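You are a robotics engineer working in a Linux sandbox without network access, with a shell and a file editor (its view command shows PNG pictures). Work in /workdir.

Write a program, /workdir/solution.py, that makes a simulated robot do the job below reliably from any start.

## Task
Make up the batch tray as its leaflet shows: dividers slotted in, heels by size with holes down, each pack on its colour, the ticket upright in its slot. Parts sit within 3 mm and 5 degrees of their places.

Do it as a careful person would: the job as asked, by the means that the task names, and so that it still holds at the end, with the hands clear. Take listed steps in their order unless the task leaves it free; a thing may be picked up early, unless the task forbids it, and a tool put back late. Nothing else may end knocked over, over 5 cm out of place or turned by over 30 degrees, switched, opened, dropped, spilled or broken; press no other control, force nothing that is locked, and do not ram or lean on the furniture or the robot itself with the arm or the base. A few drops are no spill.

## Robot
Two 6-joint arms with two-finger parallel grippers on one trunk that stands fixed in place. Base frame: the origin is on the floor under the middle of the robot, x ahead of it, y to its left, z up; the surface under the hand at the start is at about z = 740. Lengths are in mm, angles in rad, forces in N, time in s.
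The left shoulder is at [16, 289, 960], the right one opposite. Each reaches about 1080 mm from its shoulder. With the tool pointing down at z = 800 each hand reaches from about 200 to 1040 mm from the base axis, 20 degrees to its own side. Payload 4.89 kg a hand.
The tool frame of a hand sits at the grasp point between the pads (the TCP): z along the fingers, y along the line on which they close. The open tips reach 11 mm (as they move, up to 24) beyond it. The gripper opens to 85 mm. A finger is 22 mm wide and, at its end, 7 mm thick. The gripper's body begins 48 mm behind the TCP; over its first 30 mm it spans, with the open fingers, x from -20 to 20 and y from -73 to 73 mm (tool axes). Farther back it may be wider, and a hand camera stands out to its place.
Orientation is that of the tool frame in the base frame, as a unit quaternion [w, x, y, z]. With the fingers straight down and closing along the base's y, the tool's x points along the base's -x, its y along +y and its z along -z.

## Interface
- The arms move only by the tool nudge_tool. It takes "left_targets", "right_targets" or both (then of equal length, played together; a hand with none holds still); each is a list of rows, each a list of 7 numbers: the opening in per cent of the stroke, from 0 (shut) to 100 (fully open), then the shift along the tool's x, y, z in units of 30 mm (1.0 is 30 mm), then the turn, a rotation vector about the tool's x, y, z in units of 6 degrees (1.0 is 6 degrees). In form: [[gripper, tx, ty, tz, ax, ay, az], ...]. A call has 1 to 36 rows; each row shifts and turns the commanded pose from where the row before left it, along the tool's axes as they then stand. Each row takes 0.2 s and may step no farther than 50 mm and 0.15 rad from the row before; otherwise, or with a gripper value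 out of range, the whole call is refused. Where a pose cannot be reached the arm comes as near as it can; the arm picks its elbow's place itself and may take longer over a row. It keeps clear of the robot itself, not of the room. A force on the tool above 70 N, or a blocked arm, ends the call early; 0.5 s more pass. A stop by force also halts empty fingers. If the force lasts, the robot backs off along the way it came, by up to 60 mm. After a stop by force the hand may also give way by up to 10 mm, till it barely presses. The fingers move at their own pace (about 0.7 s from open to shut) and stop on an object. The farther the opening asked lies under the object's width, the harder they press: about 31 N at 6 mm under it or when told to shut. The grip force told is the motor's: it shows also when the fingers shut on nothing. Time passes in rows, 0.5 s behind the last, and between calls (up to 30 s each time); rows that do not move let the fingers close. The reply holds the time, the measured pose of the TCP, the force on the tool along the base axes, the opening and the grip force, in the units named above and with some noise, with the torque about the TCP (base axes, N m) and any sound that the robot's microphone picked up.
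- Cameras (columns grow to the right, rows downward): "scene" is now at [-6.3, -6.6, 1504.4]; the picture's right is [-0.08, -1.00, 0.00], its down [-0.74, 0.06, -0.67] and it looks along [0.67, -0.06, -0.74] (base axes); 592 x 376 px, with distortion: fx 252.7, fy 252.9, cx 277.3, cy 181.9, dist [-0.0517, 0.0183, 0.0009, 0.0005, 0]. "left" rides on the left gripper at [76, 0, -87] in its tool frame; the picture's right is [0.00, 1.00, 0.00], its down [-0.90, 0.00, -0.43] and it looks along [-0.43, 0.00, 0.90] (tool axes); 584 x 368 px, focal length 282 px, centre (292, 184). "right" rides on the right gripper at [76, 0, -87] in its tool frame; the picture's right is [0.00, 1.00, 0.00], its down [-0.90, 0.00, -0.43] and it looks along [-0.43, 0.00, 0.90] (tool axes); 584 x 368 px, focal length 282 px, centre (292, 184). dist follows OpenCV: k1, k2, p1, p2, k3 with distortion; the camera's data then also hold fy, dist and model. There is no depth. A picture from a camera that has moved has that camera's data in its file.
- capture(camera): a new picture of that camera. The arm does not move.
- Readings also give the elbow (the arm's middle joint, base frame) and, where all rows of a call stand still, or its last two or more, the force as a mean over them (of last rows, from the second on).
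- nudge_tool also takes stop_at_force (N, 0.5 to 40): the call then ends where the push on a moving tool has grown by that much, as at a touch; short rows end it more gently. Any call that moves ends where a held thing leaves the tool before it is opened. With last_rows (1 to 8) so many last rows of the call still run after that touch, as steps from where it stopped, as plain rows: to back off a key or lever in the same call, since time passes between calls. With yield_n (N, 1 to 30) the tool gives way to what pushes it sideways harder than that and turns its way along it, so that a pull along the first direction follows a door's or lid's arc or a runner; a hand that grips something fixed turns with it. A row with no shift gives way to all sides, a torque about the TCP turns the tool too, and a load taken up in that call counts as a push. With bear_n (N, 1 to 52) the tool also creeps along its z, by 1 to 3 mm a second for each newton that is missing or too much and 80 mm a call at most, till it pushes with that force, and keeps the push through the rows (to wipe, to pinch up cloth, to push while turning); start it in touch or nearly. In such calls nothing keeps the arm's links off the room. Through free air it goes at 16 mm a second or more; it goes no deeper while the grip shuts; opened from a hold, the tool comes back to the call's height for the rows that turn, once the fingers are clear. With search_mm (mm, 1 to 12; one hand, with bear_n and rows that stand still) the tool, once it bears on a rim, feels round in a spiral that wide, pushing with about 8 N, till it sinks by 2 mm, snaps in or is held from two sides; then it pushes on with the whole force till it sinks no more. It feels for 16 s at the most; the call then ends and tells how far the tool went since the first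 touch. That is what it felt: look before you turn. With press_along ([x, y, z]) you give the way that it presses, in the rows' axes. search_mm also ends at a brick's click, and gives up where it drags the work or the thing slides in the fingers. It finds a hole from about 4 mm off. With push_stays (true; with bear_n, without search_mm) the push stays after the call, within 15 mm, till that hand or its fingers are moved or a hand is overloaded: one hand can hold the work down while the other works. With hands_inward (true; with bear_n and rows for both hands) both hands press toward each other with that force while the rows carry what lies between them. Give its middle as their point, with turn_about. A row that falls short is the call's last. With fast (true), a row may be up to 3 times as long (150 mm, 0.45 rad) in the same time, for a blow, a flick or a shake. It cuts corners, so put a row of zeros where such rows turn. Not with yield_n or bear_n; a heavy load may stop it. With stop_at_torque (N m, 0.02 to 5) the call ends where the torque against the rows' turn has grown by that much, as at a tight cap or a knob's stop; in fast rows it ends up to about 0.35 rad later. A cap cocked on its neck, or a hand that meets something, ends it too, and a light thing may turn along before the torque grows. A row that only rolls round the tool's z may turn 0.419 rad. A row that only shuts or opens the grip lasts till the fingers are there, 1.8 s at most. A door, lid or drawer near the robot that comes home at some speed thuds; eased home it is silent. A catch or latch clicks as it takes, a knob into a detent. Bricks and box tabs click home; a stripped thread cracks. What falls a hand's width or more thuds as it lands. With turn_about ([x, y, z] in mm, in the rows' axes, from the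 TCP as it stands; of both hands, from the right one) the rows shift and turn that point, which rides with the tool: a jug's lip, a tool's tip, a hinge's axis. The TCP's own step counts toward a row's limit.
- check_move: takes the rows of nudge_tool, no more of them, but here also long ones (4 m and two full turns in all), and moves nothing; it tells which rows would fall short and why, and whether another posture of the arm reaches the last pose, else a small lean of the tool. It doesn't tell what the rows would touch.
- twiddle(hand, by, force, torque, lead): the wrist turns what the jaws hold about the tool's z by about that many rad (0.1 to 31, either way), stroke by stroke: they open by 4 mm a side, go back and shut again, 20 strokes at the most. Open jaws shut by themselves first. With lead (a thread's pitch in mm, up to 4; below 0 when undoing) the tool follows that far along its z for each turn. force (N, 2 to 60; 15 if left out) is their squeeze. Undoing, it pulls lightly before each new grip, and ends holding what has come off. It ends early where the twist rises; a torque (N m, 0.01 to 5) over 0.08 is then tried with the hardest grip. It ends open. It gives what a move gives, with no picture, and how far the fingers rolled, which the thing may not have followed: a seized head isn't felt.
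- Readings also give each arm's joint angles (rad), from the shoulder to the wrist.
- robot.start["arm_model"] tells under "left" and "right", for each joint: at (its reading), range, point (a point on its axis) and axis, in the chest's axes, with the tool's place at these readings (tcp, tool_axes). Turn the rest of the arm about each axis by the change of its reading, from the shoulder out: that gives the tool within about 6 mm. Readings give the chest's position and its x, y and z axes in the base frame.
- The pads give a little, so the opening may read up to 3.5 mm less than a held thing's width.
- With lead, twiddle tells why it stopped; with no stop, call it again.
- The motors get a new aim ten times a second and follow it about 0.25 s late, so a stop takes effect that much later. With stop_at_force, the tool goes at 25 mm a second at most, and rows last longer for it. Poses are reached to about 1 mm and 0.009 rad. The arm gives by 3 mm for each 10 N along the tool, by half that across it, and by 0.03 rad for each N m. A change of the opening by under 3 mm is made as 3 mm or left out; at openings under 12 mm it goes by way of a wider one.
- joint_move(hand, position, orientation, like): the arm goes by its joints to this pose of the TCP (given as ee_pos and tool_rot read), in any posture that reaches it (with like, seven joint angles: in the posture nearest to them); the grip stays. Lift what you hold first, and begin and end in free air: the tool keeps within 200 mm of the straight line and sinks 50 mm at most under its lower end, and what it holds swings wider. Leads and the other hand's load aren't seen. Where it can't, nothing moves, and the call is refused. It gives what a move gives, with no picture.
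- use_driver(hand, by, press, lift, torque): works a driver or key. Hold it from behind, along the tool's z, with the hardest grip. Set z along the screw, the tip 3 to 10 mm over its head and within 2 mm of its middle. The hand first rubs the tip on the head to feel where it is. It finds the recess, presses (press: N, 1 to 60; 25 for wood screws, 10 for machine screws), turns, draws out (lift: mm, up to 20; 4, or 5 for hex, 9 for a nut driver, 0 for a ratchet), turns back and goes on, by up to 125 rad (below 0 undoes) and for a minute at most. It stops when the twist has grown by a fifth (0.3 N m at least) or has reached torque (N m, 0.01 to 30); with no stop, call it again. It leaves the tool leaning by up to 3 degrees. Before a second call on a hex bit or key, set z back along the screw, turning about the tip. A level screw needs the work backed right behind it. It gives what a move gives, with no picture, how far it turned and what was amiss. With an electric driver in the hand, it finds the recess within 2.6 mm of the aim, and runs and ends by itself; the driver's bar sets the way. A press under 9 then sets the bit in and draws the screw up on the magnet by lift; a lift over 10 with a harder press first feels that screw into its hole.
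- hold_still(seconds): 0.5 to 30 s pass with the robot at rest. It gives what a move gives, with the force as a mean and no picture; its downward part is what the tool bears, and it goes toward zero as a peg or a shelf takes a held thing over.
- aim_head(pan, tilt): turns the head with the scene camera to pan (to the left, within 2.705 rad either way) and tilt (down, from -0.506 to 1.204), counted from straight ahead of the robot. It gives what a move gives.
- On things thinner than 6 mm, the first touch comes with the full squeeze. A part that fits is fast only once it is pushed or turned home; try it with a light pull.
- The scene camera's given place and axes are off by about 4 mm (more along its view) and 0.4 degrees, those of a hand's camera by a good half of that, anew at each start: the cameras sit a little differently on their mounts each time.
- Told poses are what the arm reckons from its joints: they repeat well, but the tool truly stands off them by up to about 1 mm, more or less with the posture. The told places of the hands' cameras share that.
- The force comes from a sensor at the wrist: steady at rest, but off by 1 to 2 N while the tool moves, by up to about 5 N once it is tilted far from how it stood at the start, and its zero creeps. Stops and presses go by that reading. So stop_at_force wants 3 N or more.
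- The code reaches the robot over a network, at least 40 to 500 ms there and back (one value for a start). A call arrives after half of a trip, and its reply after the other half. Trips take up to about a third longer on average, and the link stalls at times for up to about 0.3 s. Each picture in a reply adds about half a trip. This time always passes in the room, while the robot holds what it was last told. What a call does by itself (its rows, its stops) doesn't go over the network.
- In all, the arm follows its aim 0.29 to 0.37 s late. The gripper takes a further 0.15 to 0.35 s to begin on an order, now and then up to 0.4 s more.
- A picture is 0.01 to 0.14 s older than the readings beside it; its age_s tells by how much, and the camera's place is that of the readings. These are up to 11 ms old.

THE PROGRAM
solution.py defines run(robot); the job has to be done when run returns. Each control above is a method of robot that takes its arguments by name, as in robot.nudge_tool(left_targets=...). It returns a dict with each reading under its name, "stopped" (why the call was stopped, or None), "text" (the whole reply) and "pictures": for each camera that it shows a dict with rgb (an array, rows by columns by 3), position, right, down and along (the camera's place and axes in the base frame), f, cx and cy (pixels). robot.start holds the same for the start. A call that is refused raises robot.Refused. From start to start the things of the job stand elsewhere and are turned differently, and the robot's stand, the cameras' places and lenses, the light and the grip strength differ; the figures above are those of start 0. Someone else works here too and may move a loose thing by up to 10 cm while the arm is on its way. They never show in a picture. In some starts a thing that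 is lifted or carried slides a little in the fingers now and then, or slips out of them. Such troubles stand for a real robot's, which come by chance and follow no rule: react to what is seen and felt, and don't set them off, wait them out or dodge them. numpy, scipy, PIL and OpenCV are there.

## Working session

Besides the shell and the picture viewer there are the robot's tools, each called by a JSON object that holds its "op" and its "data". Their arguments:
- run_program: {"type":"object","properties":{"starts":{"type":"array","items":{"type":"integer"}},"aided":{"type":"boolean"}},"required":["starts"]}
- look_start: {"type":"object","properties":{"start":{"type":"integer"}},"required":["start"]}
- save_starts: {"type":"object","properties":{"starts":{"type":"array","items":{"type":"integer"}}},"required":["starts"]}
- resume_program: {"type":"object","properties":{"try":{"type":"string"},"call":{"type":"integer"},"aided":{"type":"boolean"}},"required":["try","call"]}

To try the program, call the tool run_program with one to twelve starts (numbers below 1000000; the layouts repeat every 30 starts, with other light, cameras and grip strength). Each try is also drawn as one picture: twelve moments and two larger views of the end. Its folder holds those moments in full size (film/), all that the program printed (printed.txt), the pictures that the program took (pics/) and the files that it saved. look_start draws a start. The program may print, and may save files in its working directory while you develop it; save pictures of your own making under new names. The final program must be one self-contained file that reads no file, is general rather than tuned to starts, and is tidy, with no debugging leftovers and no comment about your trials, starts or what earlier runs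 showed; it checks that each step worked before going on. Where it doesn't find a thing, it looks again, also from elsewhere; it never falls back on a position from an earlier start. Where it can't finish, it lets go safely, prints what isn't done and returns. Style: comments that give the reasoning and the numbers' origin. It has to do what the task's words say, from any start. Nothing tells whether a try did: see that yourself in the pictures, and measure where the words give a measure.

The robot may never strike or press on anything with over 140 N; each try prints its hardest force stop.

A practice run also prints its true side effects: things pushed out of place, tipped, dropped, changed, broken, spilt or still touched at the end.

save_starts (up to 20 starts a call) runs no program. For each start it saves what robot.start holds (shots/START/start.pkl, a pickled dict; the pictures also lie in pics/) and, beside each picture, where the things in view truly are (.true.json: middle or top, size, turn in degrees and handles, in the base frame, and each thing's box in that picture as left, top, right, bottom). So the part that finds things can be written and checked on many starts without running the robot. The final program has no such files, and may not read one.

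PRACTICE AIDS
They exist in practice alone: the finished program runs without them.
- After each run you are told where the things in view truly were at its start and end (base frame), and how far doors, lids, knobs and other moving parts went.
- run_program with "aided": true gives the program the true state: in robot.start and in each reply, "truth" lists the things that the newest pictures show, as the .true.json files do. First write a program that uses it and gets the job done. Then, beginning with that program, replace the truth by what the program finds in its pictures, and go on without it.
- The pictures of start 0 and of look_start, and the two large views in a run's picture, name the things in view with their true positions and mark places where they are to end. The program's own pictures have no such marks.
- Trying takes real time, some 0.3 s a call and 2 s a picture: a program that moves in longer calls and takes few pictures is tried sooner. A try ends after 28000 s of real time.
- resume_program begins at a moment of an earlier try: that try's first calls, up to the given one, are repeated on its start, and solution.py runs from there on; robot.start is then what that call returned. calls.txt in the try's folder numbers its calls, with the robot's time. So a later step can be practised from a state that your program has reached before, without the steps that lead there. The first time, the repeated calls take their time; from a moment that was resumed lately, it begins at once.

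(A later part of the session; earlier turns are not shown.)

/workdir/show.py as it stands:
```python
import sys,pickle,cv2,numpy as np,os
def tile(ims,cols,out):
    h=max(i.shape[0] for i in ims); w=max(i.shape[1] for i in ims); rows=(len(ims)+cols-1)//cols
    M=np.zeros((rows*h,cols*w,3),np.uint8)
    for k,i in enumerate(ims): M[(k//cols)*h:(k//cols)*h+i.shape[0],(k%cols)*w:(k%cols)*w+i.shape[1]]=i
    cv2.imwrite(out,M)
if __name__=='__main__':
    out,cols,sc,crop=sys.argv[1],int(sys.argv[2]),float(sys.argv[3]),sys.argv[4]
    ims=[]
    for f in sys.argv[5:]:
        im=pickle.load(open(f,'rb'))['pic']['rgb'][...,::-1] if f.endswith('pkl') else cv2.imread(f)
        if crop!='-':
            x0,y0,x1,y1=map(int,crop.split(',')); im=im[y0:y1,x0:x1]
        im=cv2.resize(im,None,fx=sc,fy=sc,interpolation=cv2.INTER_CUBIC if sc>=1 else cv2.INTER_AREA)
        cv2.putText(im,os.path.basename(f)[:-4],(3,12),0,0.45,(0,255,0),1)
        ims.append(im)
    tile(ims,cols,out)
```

```bash
cd /workdir && cat src/6_job.py dev/log.py dev/lib.py
```

```text
# -------------------------------------------------------------------------------------- job

WORK_AREA = ((750.0, 0.0), (400.0, 660.0))      # middle and half size of the bench within reach
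SURE = 0.7          # a thing's own model agrees by 0.8 to 1, one of the next size by 0.6 at most
TRAVEL = BENCH + 140.0      # an empty hand at this height is over everything on the bench
PARKED = {hand: flat(450, 520 * SIDE[hand], 1100) @ DOWN for hand in HANDS}
SWEEP_STEP = {"heel": 15 * DEG, "pack": 6 * DEG, "divider": 2 * DEG}    # 4 to 7 mm at the ends


class Part:
    def __init__(self, kind, pose):
        self.kind, self.pose = kind, pose


class Job:
    def __init__(self, robot):
        self.arms = Arms(robot)
        self.tray = None
        self.contents = []      # (kind, pose in the tray) of what has been put in
        self.loose = []         # the parts that wait on the bench
        self.vacated = []       # parts as they lay before they were taken: the bench is free there

    # ---- getting about

    def relief(self, without=None):
        relief = Relief()
        x, y = INSIDE
        relief.add(self.tray, rectangle(x, y), FLOOR)
        for way in (1, -1):
            relief.add(self.tray, rectangle(WALL / 2, y + WALL) + (way * (x + WALL / 2), 0), RIM)
            relief.add(self.tray, rectangle(x, WALL / 2) + (0, way * (y + WALL / 2)), RIM)
            for slot in SHORT_SLOTS:        # the ribs that hold the dividers' ends
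                relief.add(self.tray, rectangle(6.4, 2.7) + (slot, way * (y - 2.7)), RIM)
            for slot in LONG_SLOTS:
                relief.add(self.tray, rectangle(2.7, 6.4) + (way * (x - 2.7), slot), RIM)
        relief.add(self.tray, rectangle(38.5, 7) + TICKET_SLOT, RIM)
        for kind, pose in self.contents:
            relief.add(self.tray @ pose, kind.outline, kind.height)
        for part in self.loose:
            if part is not without:
                relief.add(part.pose, part.kind.outline, part.kind.height)
        return relief

    def overhead(self, hand, pose):
        """The pose lifted to the height for travel, and drawn in toward the arm if that is too far."""
        pose = raised(pose, max(0.0, TRAVEL - pose[2, 3]))
        inward = np.r_[np.multiply(ARM_BASE, (1, SIDE[hand], 1))[:2] - pose[:2, 3], 0]
        while Posture(hand, pose).stretch > UPPER_ARM + FOREARM - 6:
            pose = frame(0.005 * inward) @ pose
        return pose

    def travel(self, hand, goal):
        """Take an empty hand to goal, over the top of everything."""
        way = [self.overhead(hand, self.arms.aim[hand]), self.overhead(hand, goal), goal]
        if self.arms.move(hand, *way) or np.linalg.norm(self.arms.pose(hand)[:3, 3] - goal[:3, 3]) > 10:
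            raise Trouble(f"the {hand} hand did not get where it should")

    def park(self, hand):
        if np.linalg.norm(self.arms.aim[hand][:3, 3] - PARKED[hand][:3, 3]) > 10:
            self.travel(hand, PARKED[hand])

    def feel_down(self, hand, goal, force=4.0):
        """Go to goal with a stop at touch, the last 8 mm at 5 mm a second. Returns the way left."""
        left = goal[:3, 3] - self.arms.aim[hand][:3, 3]
        near = frame(-8 * left / max(np.linalg.norm(left), 8)) @ goal
        way = path(hand, self.arms.aim[hand], near, 4.0, 0.03) + path(hand, near, goal, 1.0, 0.01)
        self.arms.play({hand: way}, stop_at_force=force)
        return float(np.linalg.norm(goal[:3, 3] - self.arms.pose(hand)[:3, 3]))

    # ---- finding things

    def overview(self, shift=0.0):
        """Four pictures from 430 mm up that take in the bench; shift moves them for a second opinion."""
        views = []
        for x, pitch in ((740, 27), (560, 12)):
            goals = {hand: camera_at((x + shift / 2, (290 + shift) * SIDE[hand], 1170), 0, pitch * DEG)
                     for hand in HANDS}
            self.arms.move_both({hand: self.overhead(hand, self.arms.aim[hand]) for hand in HANDS})
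            self.arms.move_both(goals)
            views += [self.arms.view(hand) for hand in HANDS]
        return views

    def look_at(self, point, reach, yaws=(0, 40, -40, 80, -80), slant=15):
        """A picture of a point by the hand that gets there best; the other hand keeps out of the way."""
        for slant, yaw in itertools.product((slant, 30, 45), yaws):
            pose = camera_on(point, reach, yaw * DEG, slant * DEG)
            hand = min(HANDS, key=lambda hand: Posture(hand, pose).stretch)
            if Posture(hand, pose).possible():
                self.park(OTHER[hand])
                self.travel(hand, pose)
                return self.arms.view(hand)
        raise Trouble("a place to look at is out of reach")

    def find_tray(self, views, centre, half, yaws):
        model = tray_model(self.contents)
        return best_fit(views, model, sweep(views, model, BENCH, centre, half, yaws, cell=4.0, count=4),
                        reaches=(10, 8, 5, 3, 2, 1))

    def set_up(self):
        """Find the tray, correct both cameras' mounts on its prints and find the parts."""
        model = tray_model()
        for shift in (0, -70, 70):
            views = self.overview(shift)
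            _, tray = self.find_tray(views, *WORK_AREA, np.arange(0, 360, 4) * DEG)
            close = []
            for hand in ("right", "left"):
                self.park(OTHER[hand])
                # Turned and slanted differently, so that a mount's shifts and turns can be told apart.
                for yaw, slant in ((-80, 20), (0, 25), (80, 5)):
                    pose = camera_on(tray[:3, 3], 275, yaw * DEG * SIDE[hand], slant * DEG)
                    if Posture(hand, pose).possible():
                        self.travel(hand, pose)
                        close.append(self.arms.view(hand))
            tray, mounts = calibrate(views + close, model, tray)
            scores = [agreement([view], model, tray) for view in close]
            log('tray', show(tray), mounts, np.array(scores))  #DEV
            if len(scores) >= 4 and min(scores) > 0.35:
                self.tray, self.arms.mount = tray, mounts
                return self.take_stock(views)
        raise Trouble("the tray was not found")

    def sightings(self, kind, views, centre, half):
        """Where parts of a kind may lie on the bench: (agreement, pose), the best first."""
        z = BENCH + kind.rest
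        if kind is TICKET:
            spots = [spot for view in views for spot in yellow_spots(view, z + 32)
                     if np.all(np.abs(spot[:2] - centre) < half)]
            spots = {tuple(np.round(spot[:2] / 10)): spot for spot in spots}.values()
            # Its face toward the robot is taken for its front.
            found = [best_fit(views, kind.model, [flat(x, y, z, yaw * DEG) for yaw in range(-165, 0, 30)],
                              reaches=(12, 8, 5, 3, 2, 1)) for x, y, _ in spots]
        else:
            yaws = np.arange(0, 2 * np.pi, SWEEP_STEP[kind.family])
            found = [fit(views, kind.model, pose) for pose in sweep(views, kind.model, z, centre, half, yaws, count=10)]
        return sorted((result for result in found if not self.over_tray(result[1])), key=lambda result: -result[0])

    def over_tray(self, pose):
        return bool(np.all(np.abs((inverse(self.tray) @ pose)[:2, 3]) < np.add(INSIDE, WALL)))

    def take_stock(self, views):
        rack = Model()
        for name, y in RACK:
            rack.join(DIVIDERS[name].model, flat(0, y, 0))
        poses = sweep(views, rack, BENCH + DIVIDERS["long"].rest, *WORK_AREA, np.arange(0, 360, 2) * DEG, 3.0)
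        score, pose = best_fit(views, rack, poses, reaches=(8, 5, 3, 2, 1))
        log('rack', score, show(pose))  #DEV
        self.loose += [Part(DIVIDERS[name], pose @ flat(0, y, 0)) for name, y in RACK[::-1]]
        for kind in HEELS + PACKS + [TICKET]:
            for score, pose in self.sightings(kind, views, *WORK_AREA)[:2 if kind in HEELS else 1]:
                log(' ', kind, round(score, 2), show(pose)[[0, 1, 5]])  #DEV
                self.loose.append(Part(kind, pose))

    def follow_tray(self, view):
        """Check the tray's place on a picture. Returns False if it is not where it was."""
        score, tray = fit([view], tray_model(self.contents), self.tray, spread=(3, 3, 0, 0, 0, 0.003), least=0.02)
        log('  tray', round(score, 2), showd(self.tray, tray)[[0, 1, 5]])  #DEV
        if score > 0.4:
            self.tray = tray
        return score > 0.4

    # ---- taking a part

    def take(self, part, plan):
        """Grip a part and lift it. Returns the tool's pose in its frame."""
        arms, hand, grasp, kind = self.arms, plan.hand, plan.grasp, part.kind
        relief = self.relief(without=part)
        self.park(OTHER[hand])
        tool = part.pose @ grasp.take
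        arms.opening[hand] = STROKE
        self.travel(hand, hovering(tool))
        spread = (3, 30, 0, 0, 0, 0.5) if kind.family == "divider" else LYING
        score, pose = fit([arms.view(hand)], kind.model, part.pose, spread=spread, least=0.15)
        log('  look', round(score, 2), showd(part.pose, pose)[[0, 1, 5]], true_error(arms, kind, pose))  #DEV
        if score < 0.5:
            raise Trouble(f"the {kind} is not where it was")
        part.pose = pose
        tool = pose @ grasp.take
        opening = opening_for(grasp, tool, relief)
        arms.opening[hand] = opening
        arms.move(hand, hovering(tool), hovering(tool), hovering(tool), tool @ frame((0, 0, -30)))
        if self.feel_down(hand, tool) > 3:
            raise Trouble(f"the fingers met something at the {kind}")
        width = arms.grip(hand, grasp.width - 7)
        log('  grip', width, 'of', grasp.width, 'opening', opening, arms.reading[hand + '_ft_force'], showd(tool, arms.pose(hand)))  #DEV
        if not grasp.width - 4.5 < width < grasp.width + 3:
            raise Trouble(f"the fingers did not shut on the {kind}")
        self.loose.remove(part)
        self.vacated.append(Part(kind, pose))
        # Out along the part's own upright, as the ticket has to leave its stand that way.
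        out = arms.aim[hand] @ inverse(grasp.hold) @ frame((0, 0, 20)) @ grasp.hold
        self.hold_on(arms.move(hand, out, step=6.0), hand, kind, grasp)
        return grasp.hold

    def hold_on(self, stopped, hand, kind, grasp):
        if stopped or self.arms.width(hand) < max(0.8, grasp.width - 5.5):
            raise Trouble(f"the {kind} left the fingers")

    def carry(self, hand, kind, grasp, goal):
        """Carry a part to CLEAR over the tray's rim at goal, no higher than the way there asks for."""
        start, relief = self.arms.aim[hand], self.relief()
        body = apply(inverse(grasp.hold), np.concatenate(
            [np.linspace(a, b, 40) for a, b in zip(kind.body, np.roll(kind.body, 1, 0))]))
        points = np.r_[body, hand_points(round(grasp.width))]
        end = raised(goal, BENCH + RIM + CLEAR - goal[2, 3]) @ grasp.hold
        level = raised(start, end[2, 3] - start[2, 3])
        extra = max(0.0, CLEAR + max(relief.lift_needed(pose, points) for pose in path(hand, level, end, 8, 0.04)))
        way = [raised(level, extra), raised(end, extra), end]
        log('  carry extra', round(extra))  #DEV
        self.hold_on(self.arms.move(hand, *way, step=30.0, turn=0.1), hand, kind, grasp)

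    # ---- putting it in

    def set_down(self, kind, plan, place):
        """Lay a heel or pack at place, given in the tray's frame."""
        arms, hand, grasp = self.arms, plan.hand, plan.grasp
        view = arms.view(hand)
        expected = arms.pose(hand) @ inverse(grasp.hold)
        score, held = fit([view], kind.held_model, expected, spread=(5, 1, 2, 0.02, 0.05, 0.05))
        log('  held', round(score, 2), showd(expected, held), true_error(arms, kind, held))  #DEV
        view.hide(apply(held, kind.body))
        self.follow_tray(view)
        tool = self.tray @ place @ inverse(held) @ arms.pose(hand)
        fall = fall_height(grasp, tool, self.relief())
        arms.move(hand, raised(tool, arms.aim[hand][2, 3] - tool[2, 3]), step=10.0)
        left = self.feel_down(hand, raised(tool, fall))
        log('  down: fall', round(fall, 1), 'left', round(left, 1), showd(raised(tool, fall), arms.pose(hand)))  #DEV
        arms.grip(hand, grasp.width + RELEASE)
        arms.move(hand, raised(arms.aim[hand], 20), step=6.0)
        arms.opening[hand] = STROKE
        arms.move(hand, raised(arms.aim[hand], 10), hovering(tool))
        view = arms.view(hand)
        score, pose = fit([view], kind.model, self.tray @ place)
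        self.contents.append((kind, inverse(self.tray) @ pose))
        self.follow_tray(view)
        log('  lies', round(score, 2), showd(self.tray @ place, pose)[[0, 1, 5]], true_error(arms, kind, self.tray @ place))  #DEV
        self.contents[-1] = (kind, inverse(self.tray) @ pose)

    def see_plate(self, view, kind, expected):
        """Where an upright plate is that may have slid or swung in its own plane."""
        spread = (10, 0.3, 5, 0, 0.1, 0.001)
        swing = 5.0 / kind.outline[:, 0].max()
        starts = [expected @ frame((0, 0, z), (0, k * swing, 0)) for z in (0, -5, 5) for k in (0, -1, 1, -2, 2)]
        _, pose = best_fit([view], kind.held_model, starts, spread=spread, reaches=(4, 3, 2))
        return best_fit([view], kind.held_model, [pose @ frame((x, 0, 0)) for x in range(-12, 13, 4)],
                        spread=spread, reaches=(3, 2, 1, 1))

    def slot_in(self, kind, plan, place):
        arms, hand, grasp = self.arms, plan.hand, plan.grasp
        watcher = OTHER[hand]
        expected = arms.pose(hand) @ inverse(grasp.hold)
        watch = plan_watch(watcher, arms.aim[watcher], expected, Posture(hand, arms.aim[hand]))
        self.travel(watcher, watch)
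        view = arms.view(hand)
        view.hide(apply(expected, kind.body), margin=6)
        self.follow_tray(view)
        expected = arms.pose(hand) @ inverse(grasp.hold)
        score, held = self.see_plate(arms.view(watcher), kind, expected)
        log('  held', round(score, 2), showd(expected, held), true_error(arms, kind, held))  #DEV
        # The pads fix the plate's face; only what it did within that plane is taken from the picture.
        slid = offset(expected, held) * (1, 0, 1, 0, 1, 0)
        hold = inverse(frame(slid[:3], slid[3:])) @ grasp.hold
        seat = self.tray @ place
        depth = RIM - place[2, 3]
        if kind is TICKET:
            arms.move(hand, raised(seat, depth + 6) @ hold, step=6.0, turn=0.03)
        else:
            half = DIVIDER_LENGTH[kind.name] / 2

            def end_at(back, height, rise):
                return seat @ frame((half - back, 0, height), (0, rise / (2 * half), 0)) @ frame((-half, 0, 0)) @ hold

            arms.move(hand, end_at(1.5, depth + 5, 13), step=6.0, turn=0.03)
            left = self.feel_down(hand, end_at(1.5, depth - 10, 13))
            log('  end in', round(left, 1), arms.reading[hand + '_ft_force'])  #DEV
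            stopped = arms.move(hand, end_at(-1.6, depth - 10, 13), step=0.5, stop_at_force=3)
            log('  at wall', bool(stopped), showd(end_at(0, depth - 10, 13) @ inverse(hold), arms.pose(hand) @ inverse(hold)), arms.reading[hand + '_ft_force'])  #DEV
            reached = offset(end_at(0, depth - 10, 13) @ inverse(hold), arms.aim[hand] @ inverse(hold))[0]
            seat = seat @ frame((reached - 0.7, 0, 0))
            arms.move(hand, end_at(0, depth - 10, 0), step=1.0, turn=0.005, stop_at_force=8)
            log('  level', arms.reading['stopped'], arms.reading[hand + '_ft_force'], arms.reading[hand + '_ft_torque'])  #DEV
        left = self.feel_down(hand, raised(seat, -4) @ hold, force=6)
        log('  seated', round(left, 1), showd(seat, arms.pose(hand) @ inverse(hold)), arms.reading[hand + '_ft_force'])  #DEV
        arms.grip(hand, 20)
        arms.move(hand, raised(arms.aim[hand], 20), step=10.0)
        arms.move(hand, raised(arms.aim[hand], 20))
        self.contents.append((kind, place))
        view = arms.view(watcher)
        score, pose = fit([view], kind.held_model if kind is TICKET else kind.model, self.tray @ place, spread=(2, 0.3, 5, 0, 0.1, 0.001))
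        log('  stands', round(score, 2), showd(self.tray @ place, pose), true_error(arms, kind, self.tray @ place))  #DEV
        self.park(watcher)

    def bring(self, kind, places):
        """Put one part of a kind in one of places, which are given in the tray's frame."""
        options = []
        for part in self.loose:
            if part.kind is kind:
                plan = plan_move(kind, part.pose, [self.tray @ place for place in places], self.relief(without=part))
                if plan:
                    options.append((plan.price, part, plan))
        if not options:
            raise Trouble(f"no way to bring the {kind}")
        _, part, plan = options[0] if kind.family == "divider" else min(options, key=lambda option: option[0])
        place = inverse(self.tray) @ plan.goal
        log(f'{kind} t={self.arms.reading["clock"]} by {plan.hand} price {plan.price:.1f} from', show(part.pose)[[0, 1, 5]], 'to', show(place)[[0, 1, 5]])  #DEV
        self.take(part, plan)
        self.carry(plan.hand, kind, plan.grasp, plan.goal)
        if kind.family in ("divider", "ticket"):
            self.slot_in(kind, plan, place)
        else:
            self.set_down(kind, plan, place)


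def steps():
    """The leaflet's order: each part's kind and its place, with a plate's other way round as second."""
    for y in LONG_SLOTS:
        yield DIVIDERS["long"], [flat(0, y, FLOOR)]
    for x in SHORT_SLOTS:
        yield DIVIDERS["short"], [flat(x, 0, FLOOR, way * np.pi / 2) for way in (1, -1)]
    for kind, x in itertools.product(HEELS, HEEL_COLUMNS):
        yield kind, [flat(x, ROWS[kind.name], FLOOR)]
    for kind in PACKS:
        yield kind, [flat(PACK_COLUMN, ROWS[kind.name], FLOOR)]
    yield TICKET, [flat(*TICKET_SLOT, TICKET_IN_SLOT, yaw) for yaw in (0, np.pi)]


def run(robot):
    job = Job(robot)
    job.set_up()
    for kind, places in steps():
        try:
            job.bring(kind, places)
        except Trouble as trouble:
            print(trouble)
            log('TROUBLE', trouble)  #DEV
            break
    for hand in HANDS:
        job.park(hand)
    job.look_at(job.tray[:3, 3], 300)  #DEV

# ---- development wrapper (not part of the solution)
import pickle as _pickle
np.set_printoptions(suppress=True, precision=2, linewidth=200)
def show(F): return np.r_[F[:3,3],np.degrees(Rotation.from_matrix(F[:3,:3]).as_rotvec())]
def showd(a,b): return offset(a,b)/[1,1,1,DEG,DEG,DEG]
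_LOG=open('log.txt','w')
def log(*a): print(*a,file=_LOG,flush=True)
class _Spy:
    def __init__(s,r): s.r=r; s.start=r.start; s.Refused=r.Refused; s.n=0; s.last=r.start; s.truth=r.start.get('truth')
    def __getattr__(s,name):
        def call(**k):
            out=getattr(s.r,name)(**k); s.n+=1; s.truth=out.get('truth',s.truth)
            if name=='capture':
                h=k['camera']; log(f'  #{s.n} picture {h}')
                _pickle.dump(dict(pic={a:b for a,b in out['pictures'][h].items() if a!='rgb'},hand=h,truth=out.get('truth'),read={a:b for a,b in s.last.items() if a!='pictures'}),open(f'p{s.n:03d}.pkl','wb'))
            elif 'clock' in out:
                s.last=out
                if out['stopped'] or 'heard' in out['text'] or 'sound' in out['text']: log(f'  #{s.n} t={out["clock"]} stopped:',out['stopped'],[l for l in out['text'].split('\n') if 'heard' in l or 'sound' in l])
            return out
        return call
def true_error(arms,kind,pose):
    T=arms.robot.truth
    if not T: return ''
    c=pose@frame((0,0,kind.height/2))
    L=[t for t in T if all(w in t['name'] for w in str(kind).split()) and 'stand' not in t['name']]
    if not L: return 'TRUE unseen'
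    t=min(L,key=lambda t:np.linalg.norm(c[:3,3]-t['centre']))
    d=c[:3,:3].T@(t['centre']-c[:3,3])
    return 'TRUE-est %s yaw %.1f tilt %s'%(np.round(d,1),wrap(t['yaw']*DEG-yaw_of(c))/DEG,t['tilt'])
_run=run
def run(robot): _run(_Spy(robot))
import glob,pickle,sys,os,time,json
for _f in sorted(glob.glob('/workdir/src/[0-9]*.py')): exec(compile(open(_f).read(),_f,'exec'))
sys.path.insert(0,'/workdir')
from show import tile
np.set_printoptions(suppress=True,precision=2,linewidth=200)
def toolpose(read,h):
    q=read[h+'_tool_rot']; return frame(read[h+'_ee_pos'],Rotation.from_quat([q[1],q[2],q[3],q[0]]).as_rotvec())
def loadview(f,mounts):
    d=pickle.load(open(f,'rb')); h=d['hand']; v=View(h,d['pic'],mounts[h]); v.hand=h; v.read=d['read']; v.rgb=d['pic']['rgb']; v.name=os.path.basename(f)
    for k in HANDS:
        T=toolpose(d['read'],k)
        for b in finger_bodies(d['read'][k+'_gripper_width'])+(HAND_BODIES if k!=h else []): v.hide(apply(T,b))
    return v
def overlay(v,items,sc=2,mask=True):
    im=cv2.resize(np.ascontiguousarray(v.rgb[...,::-1]),None,fx=sc,fy=sc,interpolation=cv2.INTER_CUBIC)
    if mask:
        cs,_=cv2.findContours(cv2.resize(v.free,None,fx=sc,fy=sc,interpolation=0),cv2.RETR_LIST,cv2.CHAIN_APPROX_SIMPLE); cv2.drawContours(im,cs,-1,(255,128,0),1)
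    for model,pose in items:
        m=Match(v,model,pose,2.5)
        found,clear,scale,keep=m.off,m.clear,m.scale,m.seen
        uv=v.project(apply(pose,model.points[keep]))[0]
        for p,f,c,s in zip(uv,found,clear,scale):
            ok=c>.3 and abs(f)<max(.8,.8*s)
            cv2.circle(im,tuple(int(x) for x in np.round(((p+.5)*sc-.5)*8)),7,(0,200,0) if ok else (255,0,255),-1,cv2.LINE_AA,3)
    cv2.putText(im,v.name,(3,12),0,.45,(0,255,0),1)
    return im
def show(F): return np.r_[F[:3,3],np.degrees(Rotation.from_matrix(F[:3,:3]).as_rotvec())]

def truth_pose(t):
    F=flat(*t['centre'][:2],BENCH,t['yaw']*DEG)
    return F@frame((0,-7,0)) if 'tray' in t['name'] else F
```

```bash
cd /workdir && ls runs/010_start30 | head -20; ls runs/010_start30/film; grep -v picture runs/010_start30/log.txt
```

```text
calls.txt
film
film.png
log.txt
p003.pkl
p004.pkl
p007.pkl
p008.pkl
p011.pkl
p013.pkl
p015.pkl
p018.pkl
p020.pkl
p022.pkl
p024.pkl
p031.pkl
p032.pkl
p041.pkl
p044.pkl
p051.pkl
00_0s.png
01_26s.png
02_67s.png
03_92s.png
04_116s.png
05_151s.png
06_182s.png
07_229s.png
08_292s.png
09_364s.png
10_456s.png
11_559s.png
tray [643.26 -47.94 740.    -0.    -0.   -90.82] {'left': array([-1.3 ,  0.28, -0.62, -0.  , -0.  , -0.  ]), 'right': array([-3.3 , -2.37, -1.98, -0.  , -0.01, -0.  ])} [0.9  0.93 0.85 0.95 0.95 0.95]
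rack 0.8880486631813541 [679.61 216.55 746.     0.     0.   -12.41]
  large heel 0.99 [599.25 346.47  87.72]
  large heel 0.95 [ 701.66 -457.51    8.09]
  medium heel 0.99 [ 596.95 -457.07  115.88]
  medium heel 0.97 [516.1  379.01  51.44]
  small heel 0.99 [ 509.33 -473.67  -97.47]
  small heel 0.98 [732.56 363.68 123.61]
  red pack 0.93 [ 706.7 -311.8 -106.1]
  white pack 0.94 [ 848.8  -296.43  -16.44]
  grey pack 0.91 [ 557.97 -314.86 -101.25]
  ticket 0.84 [824.85  22.58 -95.35]
long divider t=43.1 by left price 4.6 from [689.28 260.5  -12.41] to [ 0. 39. -0.]
  look 0.72 [-0.44 -0.2   0.06] TRUE-est [ 1.3 -0.1  0. ] yaw 0.4 tilt 0
  grip 4.0 of 4.0 opening 22 [0.4, 0.2, 0.3] [ 0.38 -0.05  0.09 -0.11  0.01 -0.06]
  carry extra 0
  tray 0.98 [-0.08  0.28  0.04]
  held 0.63 [11.11  0.12  1.02  0.    0.32  0.01] TRUE-est [-9.   0.9 -0.6] yaw -0.4 tilt 0
  end in 0.4 [0.0, -0.3, 0.7]
  at wall False [ 1.25 -0.59  0.25  0.14  0.1   0.13] [0.2, 0.4, 0.3]
  level None [-0.5, -1.3, 2.0] [0.15, -0.05, 0.0]
  #37 t=89.9 stopped: stopped in row 3 (left hand): the force on the tool changed by as much as was asked; the commanded pose now lies on the row's line, as far along as the tool got []
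  seated 16.7 [-0.64  0.14 12.56 -0.24  0.24 -0.2 ] [-0.6, -0.4, 1.5]
  stands 0.16 [ 0.    0.    1.26  0.   -0.01 -0.  ] TRUE-est [-9.4  0.3 11. ] yaw -0.2 tilt 4
long divider t=97.9 by left price 4.4 from [682.83 231.2  -12.41] to [  0. -39.   0.]
  look 0.7 [-0.41 -0.03  0.01] TRUE-est [1.6 0.1 0. ] yaw 0.4 tilt 0
  grip 4.0 of 4.0 opening 22 [0.3, 0.0, 0.9] [ 0.02  0.06  0.59 -0.22  0.14 -0.01]
  carry extra 0
  tray 0.86 [ 0.68 -0.03  0.03]
  held 0.79 [ 1.07 -0.04 -0.27 -0.    0.11  0.03] TRUE-est [0.4 1.  1.1] yaw -0.2 tilt 0
  end in 0.9 [-0.1, -0.1, 0.3]
  #55 t=127.1 stopped: stopped in row 7 (left hand): the force on the tool changed by as much as was asked; the commanded pose now lies on the row's line, as far along as the tool got []
  at wall True [ 0.72  0.68  0.18  0.31  0.04 -0.22] [0.0, 0.9, 0.6]
  level None [0.6, 0.1, 0.4] [-0.02, 0.02, -0.05]
  #57 t=133.4 stopped: stopped in row 12 (left hand): the force on the tool changed by as much as was asked; the commanded pose now lies on the row's line, as far along as the tool got []
  seated 3.4 [-0.04 -0.68 -0.64 -0.24  0.02  0.1 ] [0.1, -0.6, 1.7]
  stands 0.42 [ 0.18 -0.06 -0.31 -0.    0.01  0.  ] TRUE-est [-0.   0.5  0. ] yaw -0.3 tilt 0
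short divider t=141.7 by left price 4.0 from [676.38 201.9  -12.41] to [-78.  -0.  90.]
  look 0.99 [0.1  0.07 0.01] TRUE-est [ 1.7 -0.6  0. ] yaw 0.4 tilt 0
  grip 4.0 of 4.0 opening 22 [-0.7, 0.2, 1.4] [ 0.51  0.04 -0.01  0.2  -0.25 -0.11]
  carry extra 0
  tray 0.93 [-0.13 -0.77 -0.05]
  held 0.67 [1.56 0.38 2.4  0.   0.13 0.  ] TRUE-est [-0.2 -0.8 -2. ] yaw -0.2 tilt 1
  #74 t=166.8 stopped: stopped in row 7 (left hand): the force on the tool changed by as much as was asked; the commanded pose now lies on the row's line, as far along as the tool got []
  end in 6.4 [-0.2, 0.0, 1.6]
  #75 t=168.7 stopped: stopped in row 5 (left hand): the force on the tool changed by as much as was asked; the commanded pose now lies on the row's line, as far along as the tool got []
  at wall True [-1.79 -0.24  6.28  0.32  0.14 -0.  ] [0.3, 0.2, 1.2]
  #76 t=171.2 stopped: stopped in row 8 (left hand): the force on the tool changed by as much as was asked; the commanded pose now lies on the row's line, as far along as the tool got []
  level stopped in row 8 (left hand): the force on the tool changed by as much as was asked; the commanded pose now lies on the row's line, as far along as the tool got [0.5, 0.2, 1.2] [-0.05, 0.03, 0.0]
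  #77 t=172.6 stopped: stopped in row 3 (left hand): the force on the tool changed by as much as was asked; the commanded pose now lies on the row's line, as far along as the tool got []
  seated 27.1 [ 1.28 -0.26 22.98  0.11  1.28 -0.01] [0.2, -0.1, 1.6]
  stands 0.28 [-0.01  0.   -0.51 -0.    1.66 -0.  ] TRUE-est [-0.8 -1.6 21. ] yaw -0.2 tilt 4
short divider t=182.2 by left price 4.2 from [669.93 172.6  -12.41] to [ 4.  0. 90.]
  look 0.98 [-0.34 -0.03  0.05] TRUE-est [ 1.5 -0.3  0. ] yaw 0.4 tilt 0
  grip 4.0 of 4.0 opening 22 [-0.6, 0.0, 0.8] [-0.17  0.6   0.09 -0.13 -0.1   0.15]
  carry extra 0
  tray 0.86 [ 0.03 -0.19 -0.01]
  held 0.66 [ 1.14  0.19  2.06 -0.    0.22 -0.  ] TRUE-est [-0.  -0.1 -1.8] yaw -0.1 tilt 0
  end in 1.2 [0.0, 0.1, 1.3]
  #95 t=210.2 stopped: stopped in row 7 (left hand): the force on the tool changed by as much as was asked; the commanded pose now lies on the row's line, as far along as the tool got []
  at wall True [ 1.67 -0.3   0.45 -0.14  0.11  0.11] [-0.2, -0.1, 1.0]
  level None [0.5, 0.4, 6.3] [0.04, -0.17, 0.02]
  #97 t=215.0 stopped: stopped in row 3 (left hand): the force on the tool changed by as much as was asked; the commanded pose now lies on the row's line, as far along as the tool got []
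  seated 16.6 [ 0.47 -0.5  12.57  0.12 -0.12  0.11] [0.8, -0.4, 1.5]
  stands 0.17 [ 1.63  0.01 -0.21 -0.    1.82 -0.  ] TRUE-est [ 1.5 -0.5 12. ] yaw -0.2 tilt 6
large heel t=224.5 by left price 9.5 from [599.25 346.47  87.72] to [-119.   78.    0.]
  look 0.99 [-1.14  0.58 -0.18] TRUE-est [ 0.8 -2.4  0. ] yaw 0.5 tilt 0
  grip 50.7 of 51.0 opening 69 [0.1, -0.1, 1.2] [-0.41 -0.68 -0.23 -0.08  0.08  0.05]
  carry extra 0
  held 0.59 [-1.77  1.74  2.84  2.59  0.81  0.33] TRUE-est [ 2.2 -0.9 -2.7] yaw -0.7 tilt 0
  tray 0.54 [0.59 0.63 0.13]
  down: fall 11.9 left 0.2 [-0.02 -0.1   0.13 -0.17  0.14 -0.03]
  tray 0.48 [-0.13 -0.08 -0.03]
  lies 0.99 [ 2.77 -0.15  2.92] TRUE-est [3.1 0.5 0. ] yaw 2.7 tilt 0
large heel t=257.2 by right price 9.8 from [ 701.66 -457.51    8.09] to [-37.  78.   0.]
  look 0.99 [ 0.1   0.51 -0.06] TRUE-est [ 0.2 -1.   0. ] yaw -0.0 tilt 0
  grip 50.7 of 51.0 opening 69 [0.1, -0.5, 0.9] [ 0.75 -0.19 -0.03 -0.    0.    0.24]
  carry extra 0
  held 0.76 [-2.19  0.29  3.06 -1.61  3.35 -0.14] TRUE-est [ 2.7 -0.1 -2.2] yaw 0.7 tilt 0
  tray 0.5 [-1.75 -0.99  0.17]
  down: fall 8.9 left 1.2 [ 0.8  -0.31 -0.86 -0.03 -0.21  0.01]
  tray 0.54 [-0.05  0.18 -0.06]
  lies 0.71 [ 3.44 -1.1   0.2 ] TRUE-est [4.1 0.4 0. ] yaw -1.4 tilt 0
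medium heel t=292.0 by left price 11.1 from [516.1  379.01  51.44] to [-119.    0.    0.]
  look 0.99 [-0.73 -0.13  0.16] TRUE-est [ 0.5 -1.2 -0.5] yaw -0.6 tilt 0
  grip 44.8 of 45.0 opening 63 [-0.2, -0.5, 0.9] [-0.52 -0.61 -0.42 -0.    0.    0.06]
  carry extra 0
  held 0.72 [ 0.39  0.83 -1.19  1.12 -2.78  0.47] TRUE-est [ 0.1 -0.2  0.5] yaw -0.8 tilt 0
  tray 0.65 [0.12 0.98 0.11]
  #142 t=320.2 stopped: stopped in row 6 (left hand): the force on the tool changed by as much as was asked; the commanded pose now lies on the row's line, as far along as the tool got []
  down: fall 7.2 left 15.2 [  0.47   0.02 -15.15  -0.13   0.14   0.1 ]
  tray 0.56 [-0.02 -0.61 -0.09]
  lies 0.49 [-1.33  1.32  3.88] TRUE-est [-3.2 -0.9 10.5] yaw 10.6 tilt 41
medium heel t=325.9 by right price 11.5 from [ 596.95 -457.07  115.88] to [-37.   0.  -0.]
  look 0.99 [0.98 0.03 0.03] TRUE-est [-0.9 -0.1 -0.5] yaw 0.1 tilt 0
  grip 44.8 of 45.0 opening 63 [0.5, -0.3, 1.2] [ 0.12 -0.26  0.18 -0.06 -0.1  -0.08]
  carry extra 0
  held 0.75 [-1.42 -0.37 -0.02  0.27  0.74 -0.31] TRUE-est [0.2 0.9 0.6] yaw -0.2 tilt 0
  tray 0.13 [-0.62 -1.09  0.25]
  #157 t=354.6 stopped: stopped in row 7 (right hand): the force on the tool changed by as much as was asked; the commanded pose now lies on the row's line, as far along as the tool got []
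  down: fall 7.3 left 10.1 [  0.73  -0.71 -10.07   0.2   -0.01  -0.1 ]
  tray 0.17 [-1.19 -1.53  0.26]
  lies 0.26 [ 0.07 -0.33  6.4 ] TRUE-est [2.8 1.  7.5] yaw 5.6 tilt 25
small heel t=360.2 by right price 4.5 from [ 509.33 -473.67  -97.47] to [-119.  -78.   -0.]
  look 0.99 [-1.18 -0.4  -0.08] TRUE-est [1.4 1.1 0. ] yaw -0.5 tilt 0
  grip 38.8 of 39.0 opening 57 [-0.1, -0.2, 4.0] [-0.08  0.65 -0.9   0.01  0.16  0.48]
  carry extra 0
  held 0.49 [ 1.69 -0.15  1.78  1.24  1.81  5.02] TRUE-est [-0.9  1.2 -2.2] yaw -4.6 tilt 1
  tray 0.1 [-0.73  0.23  0.41]
  #171 t=383.2 stopped: stopped in row 5 (right hand): the force on the tool changed by as much as was asked; the commanded pose now lies on the row's line, as far along as the tool got []
  down: fall 0.0 left 28.4 [  0.96   0.8  -28.34  -0.37  -0.    -0.17]
  tray 0.14 [ 0.05 -1.41  0.27]
  lies 0.43 [-3.15  0.82  1.11] TRUE-est [-1.5  3.1  0. ] yaw -20.4 tilt 0
small heel t=388.6 by left price 5.3 from [732.56 363.68 123.61] to [-37. -78.  -0.]
  look 0.99 [-0.76  0.48 -0.97] TRUE-est [-0.6 -1.3  0. ] yaw 0.4 tilt 0
  grip 38.8 of 39.0 opening 57 [0.2, 0.3, 1.2] [0.72 0.71 0.   0.05 0.1  0.12]
  carry extra 0
  held 0.74 [ 0.31  0.14 -0.79 -0.15 -0.2   0.9 ] TRUE-est [0.6 0.3 0.8] yaw -0.5 tilt 0
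  tray 0.13 [-0.15 -1.23  0.31]
  #187 t=421.6 stopped: stopped in row 3 (left hand): the force on the tool changed by as much as was asked; the commanded pose now lies on the row's line, as far along as the tool got []
  down: fall 0.0 left 32.1 [  0.58   0.3  -32.11  -0.26   0.04  -0.17]
  tray 0.13 [-0.33 -0.4   0.46]
  lies 0.14 [-2.07 -0.52  1.02] TRUE-est [16.5  9.1 13. ] yaw -32.4 tilt 61
red pack t=427.0 by right price 8.3 from [ 706.7 -311.8 -106.1] to [82. 78. -0.]
  look 0.97 [ 0.39 -0.3  -0.06] TRUE-est [0.7 0.9 0.2] yaw 0.2 tilt 0
  grip 36.9 of 38.50272037492873 opening 57 [0.3, -0.4, 0.4] [-0.02 -0.02 -0.07  0.11 -0.34 -0.07]
  carry extra 0
  held 0.89 [-1.81  0.16 -3.99  1.24  3.99 -0.72] TRUE-est [0.8 0.6 4.1] yaw 0.6 tilt 0
  tray 0.13 [0.25 0.24 0.03]
  #202 t=451.9 stopped: stopped in row 8 (right hand): the force on the tool changed by as much as was asked; the commanded pose now lies on the row's line, as far along as the tool got []
  down: fall 0.4 left 9.7 [ 0.24 -0.13 -9.67  0.2   0.14  0.  ]
  tray 0.15 [0.61 0.63 0.06]
  lies 0.51 [-0.42 -0.07 -0.58] TRUE-est [ 1.   1.2 13.2] yaw 0.6 tilt 10
white pack t=457.7 by right price 8.2 from [ 848.8  -296.43  -16.44] to [82.  0. -0.]
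  look 0.95 [-0.21  0.23 -0.11] TRUE-est [ 1.5 -0.4  0.2] yaw 0.6 tilt 0
  grip 37.2 of 38.50088727828505 opening 57 [-0.8, -0.7, 4.3] [-0.01 -0.33 -0.27 -0.21  0.15  0.  ]
  carry extra 0
  held 0.91 [ 2.69  1.5  -5.04  1.7  -3.62  0.38] TRUE-est [-0.3  0.   4.9] yaw -1.0 tilt 0
  tray 0.13 [-0.77  0.26  0.23]
  #216 t=481.1 stopped: stopped in row 8 (right hand): the force on the tool changed by as much as was asked; the commanded pose now lies on the row's line, as far along as the tool got []
  down: fall 0.0 left 9.5 [ 1.14 -0.56 -9.41  0.02 -0.14 -0.05]
  tray 0.11 [-1.06 -0.89  0.42]
  lies 0.43 [-1.7   0.08  0.34] TRUE-est [-0.2  0.1 13.2] yaw -1.4 tilt 11
grey pack t=486.8 by right price 7.3 from [ 557.97 -314.86 -101.25] to [ 82. -78.  -0.]
  look 0.9 [-0.04  0.1   0.18] TRUE-est [ 0.2 -0.   0.2] yaw 0.1 tilt 0
  grip 38.0 of 38.101809824094055 opening 56 [0.2, 0.2, 1.3] [ 0.33  0.11 -0.42 -0.02 -0.16 -0.04]
  carry extra 0
  held 0.88 [-1.78  0.65 -2.74  1.65  2.66 -1.05] TRUE-est [0.6 0.7 2.4] yaw 0.7 tilt 0
  tray 0.17 [-0.88 -0.21  0.03]
  #230 t=510.3 stopped: stopped in row 8 (right hand): the force on the tool changed by as much as was asked; the commanded pose now lies on the row's line, as far along as the tool got []
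  down: fall 1.7 left 9.5 [-0.05 -0.3  -9.5  -0.28  0.27 -0.01]
  tray 0.1 [ 0.33  0.4  -0.02]
  lies 0.41 [-0.08  0.13  0.45] TRUE-est [ 1.6  1.2 13.2] yaw 0.6 tilt 12
ticket t=516.0 by right price 6.1 from [824.85  22.58 -95.35] to [ 82. 132.  -0.]
  look 0.99 [-0.22 -0.6   0.1 ] TRUE-est [ 0.8  0.8 -0.5] yaw 0.2 tilt 0
  grip 1.5 of 2.0 opening 30 [0.2, 0.0, 0.5] [ 0.37  0.14 -0.78 -0.01 -0.32  0.03]
  carry extra 0
  tray 0.09 [1.63 0.49 0.06]
  held 0.64 [ 1.12  0.04 -3.99  0.   -0.57 -0.  ] TRUE-est [-0.5  0.1  3.1] yaw -0.5 tilt 1
  #246 t=541.7 stopped: stopped in row 15 (right hand): the force on the tool changed by as much as was asked; the commanded pose now lies on the row's line, as far along as the tool got []
  seated 6.6 [-0.35  0.14  2.57 -0.    0.24  0.08] [-0.2, -0.2, 1.2]
  stands 0.55 [-1.78  0.15 -4.4  -0.    1.73  0.  ] TRUE-est [-2.5  1.1 -6.5] yaw -0.4 tilt 0
```

```bash
cd /workdir && ls runs; ls runs/010_start30/pics | head -80 | tr '\n' ' '; cat runs/010_start30/printed.txt; head -40 runs/010_start30/calls.txt | cut -c1-200
```

```text
002_start1
004_start0
005_start11
006_start0
007_start11
007_start17
007_start19
007_start22
007_start24
007_start9
008_start0
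009_start30
010_start30
000_left.json 000_left.png 000_right.json 000_right.png 000_scene.json 000_scene.png 003_left.json 003_left.png 005_right.json 005_right.png 008_left.json 008_left.png 009_right.json 009_right.png 014_right.json 014_right.png 016_right.json 016_right.png 019_right.json 019_right.png 023_left.json 023_left.png 025_left.json 025_left.png 028_left.json 028_left.png 031_left.json 031_left.png 040_left.json 040_left.png 041_right.json 041_right.png 053_right.json 053_right.png 057_left.json 057_left.png 067_left.json 067_left.png 068_right.json 068_right.png 079_right.json 079_right.png 083_left.json 083_left.png 092_left.json 092_left.png 093_right.json 093_right.png 103_right.json 103_right.png 107_left.json 107_left.png 115_left.json 115_left.png 116_right.json 116_right.png 127_right.json 127_right.png 131_left.json 131_left.png 138_left.json 138_left.png 144_left.json 144_left.png 148_right.json 148_right.png 155_right.json 155_right.png 162_right.json 162_right.png 165_left.json 165_left.png 172_left.json 172_left.png 179_left.json 179_left.png 182_right.json 182_right.png 189_right.json 189_right.png 1 1.7 s nudge_tool
2 4.9 s nudge_tool
3 5.2 s capture
4 5.6 s capture
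5 7.7 s nudge_tool
6 9.7 s nudge_tool
7 9.9 s capture
8 10.4 s capture
9 14.3 s nudge_tool
10 18.0 s nudge_tool
11 18.2 s capture
12 22.1 s nudge_tool
13 22.4 s capture
14 26.4 s nudge_tool
15 26.7 s capture
16 30.5 s nudge_tool
17 34.8 s nudge_tool
18 35.1 s capture
19 38.9 s nudge_tool
20 39.2 s capture
21 43.1 s nudge_tool
22 43.4 s capture
23 60.3 s nudge_tool
24 60.6 s capture
25 63.4 s nudge_tool
26 67.1 s nudge_tool
27 69.2 s nudge_tool
28 70.9 s nudge_tool
29 75.1 s nudge_tool
30 78.0 s nudge_tool
31 78.4 s capture
32 78.8 s capture
33 80.5 s nudge_tool
34 83.4 s nudge_tool
35 85.8 s nudge_tool
36 88.5 s nudge_tool
37 89.9 s nudge_tool
38 91.8 s nudge_tool
39 93.4 s nudge_tool
40 94.5 s nudge_tool
```

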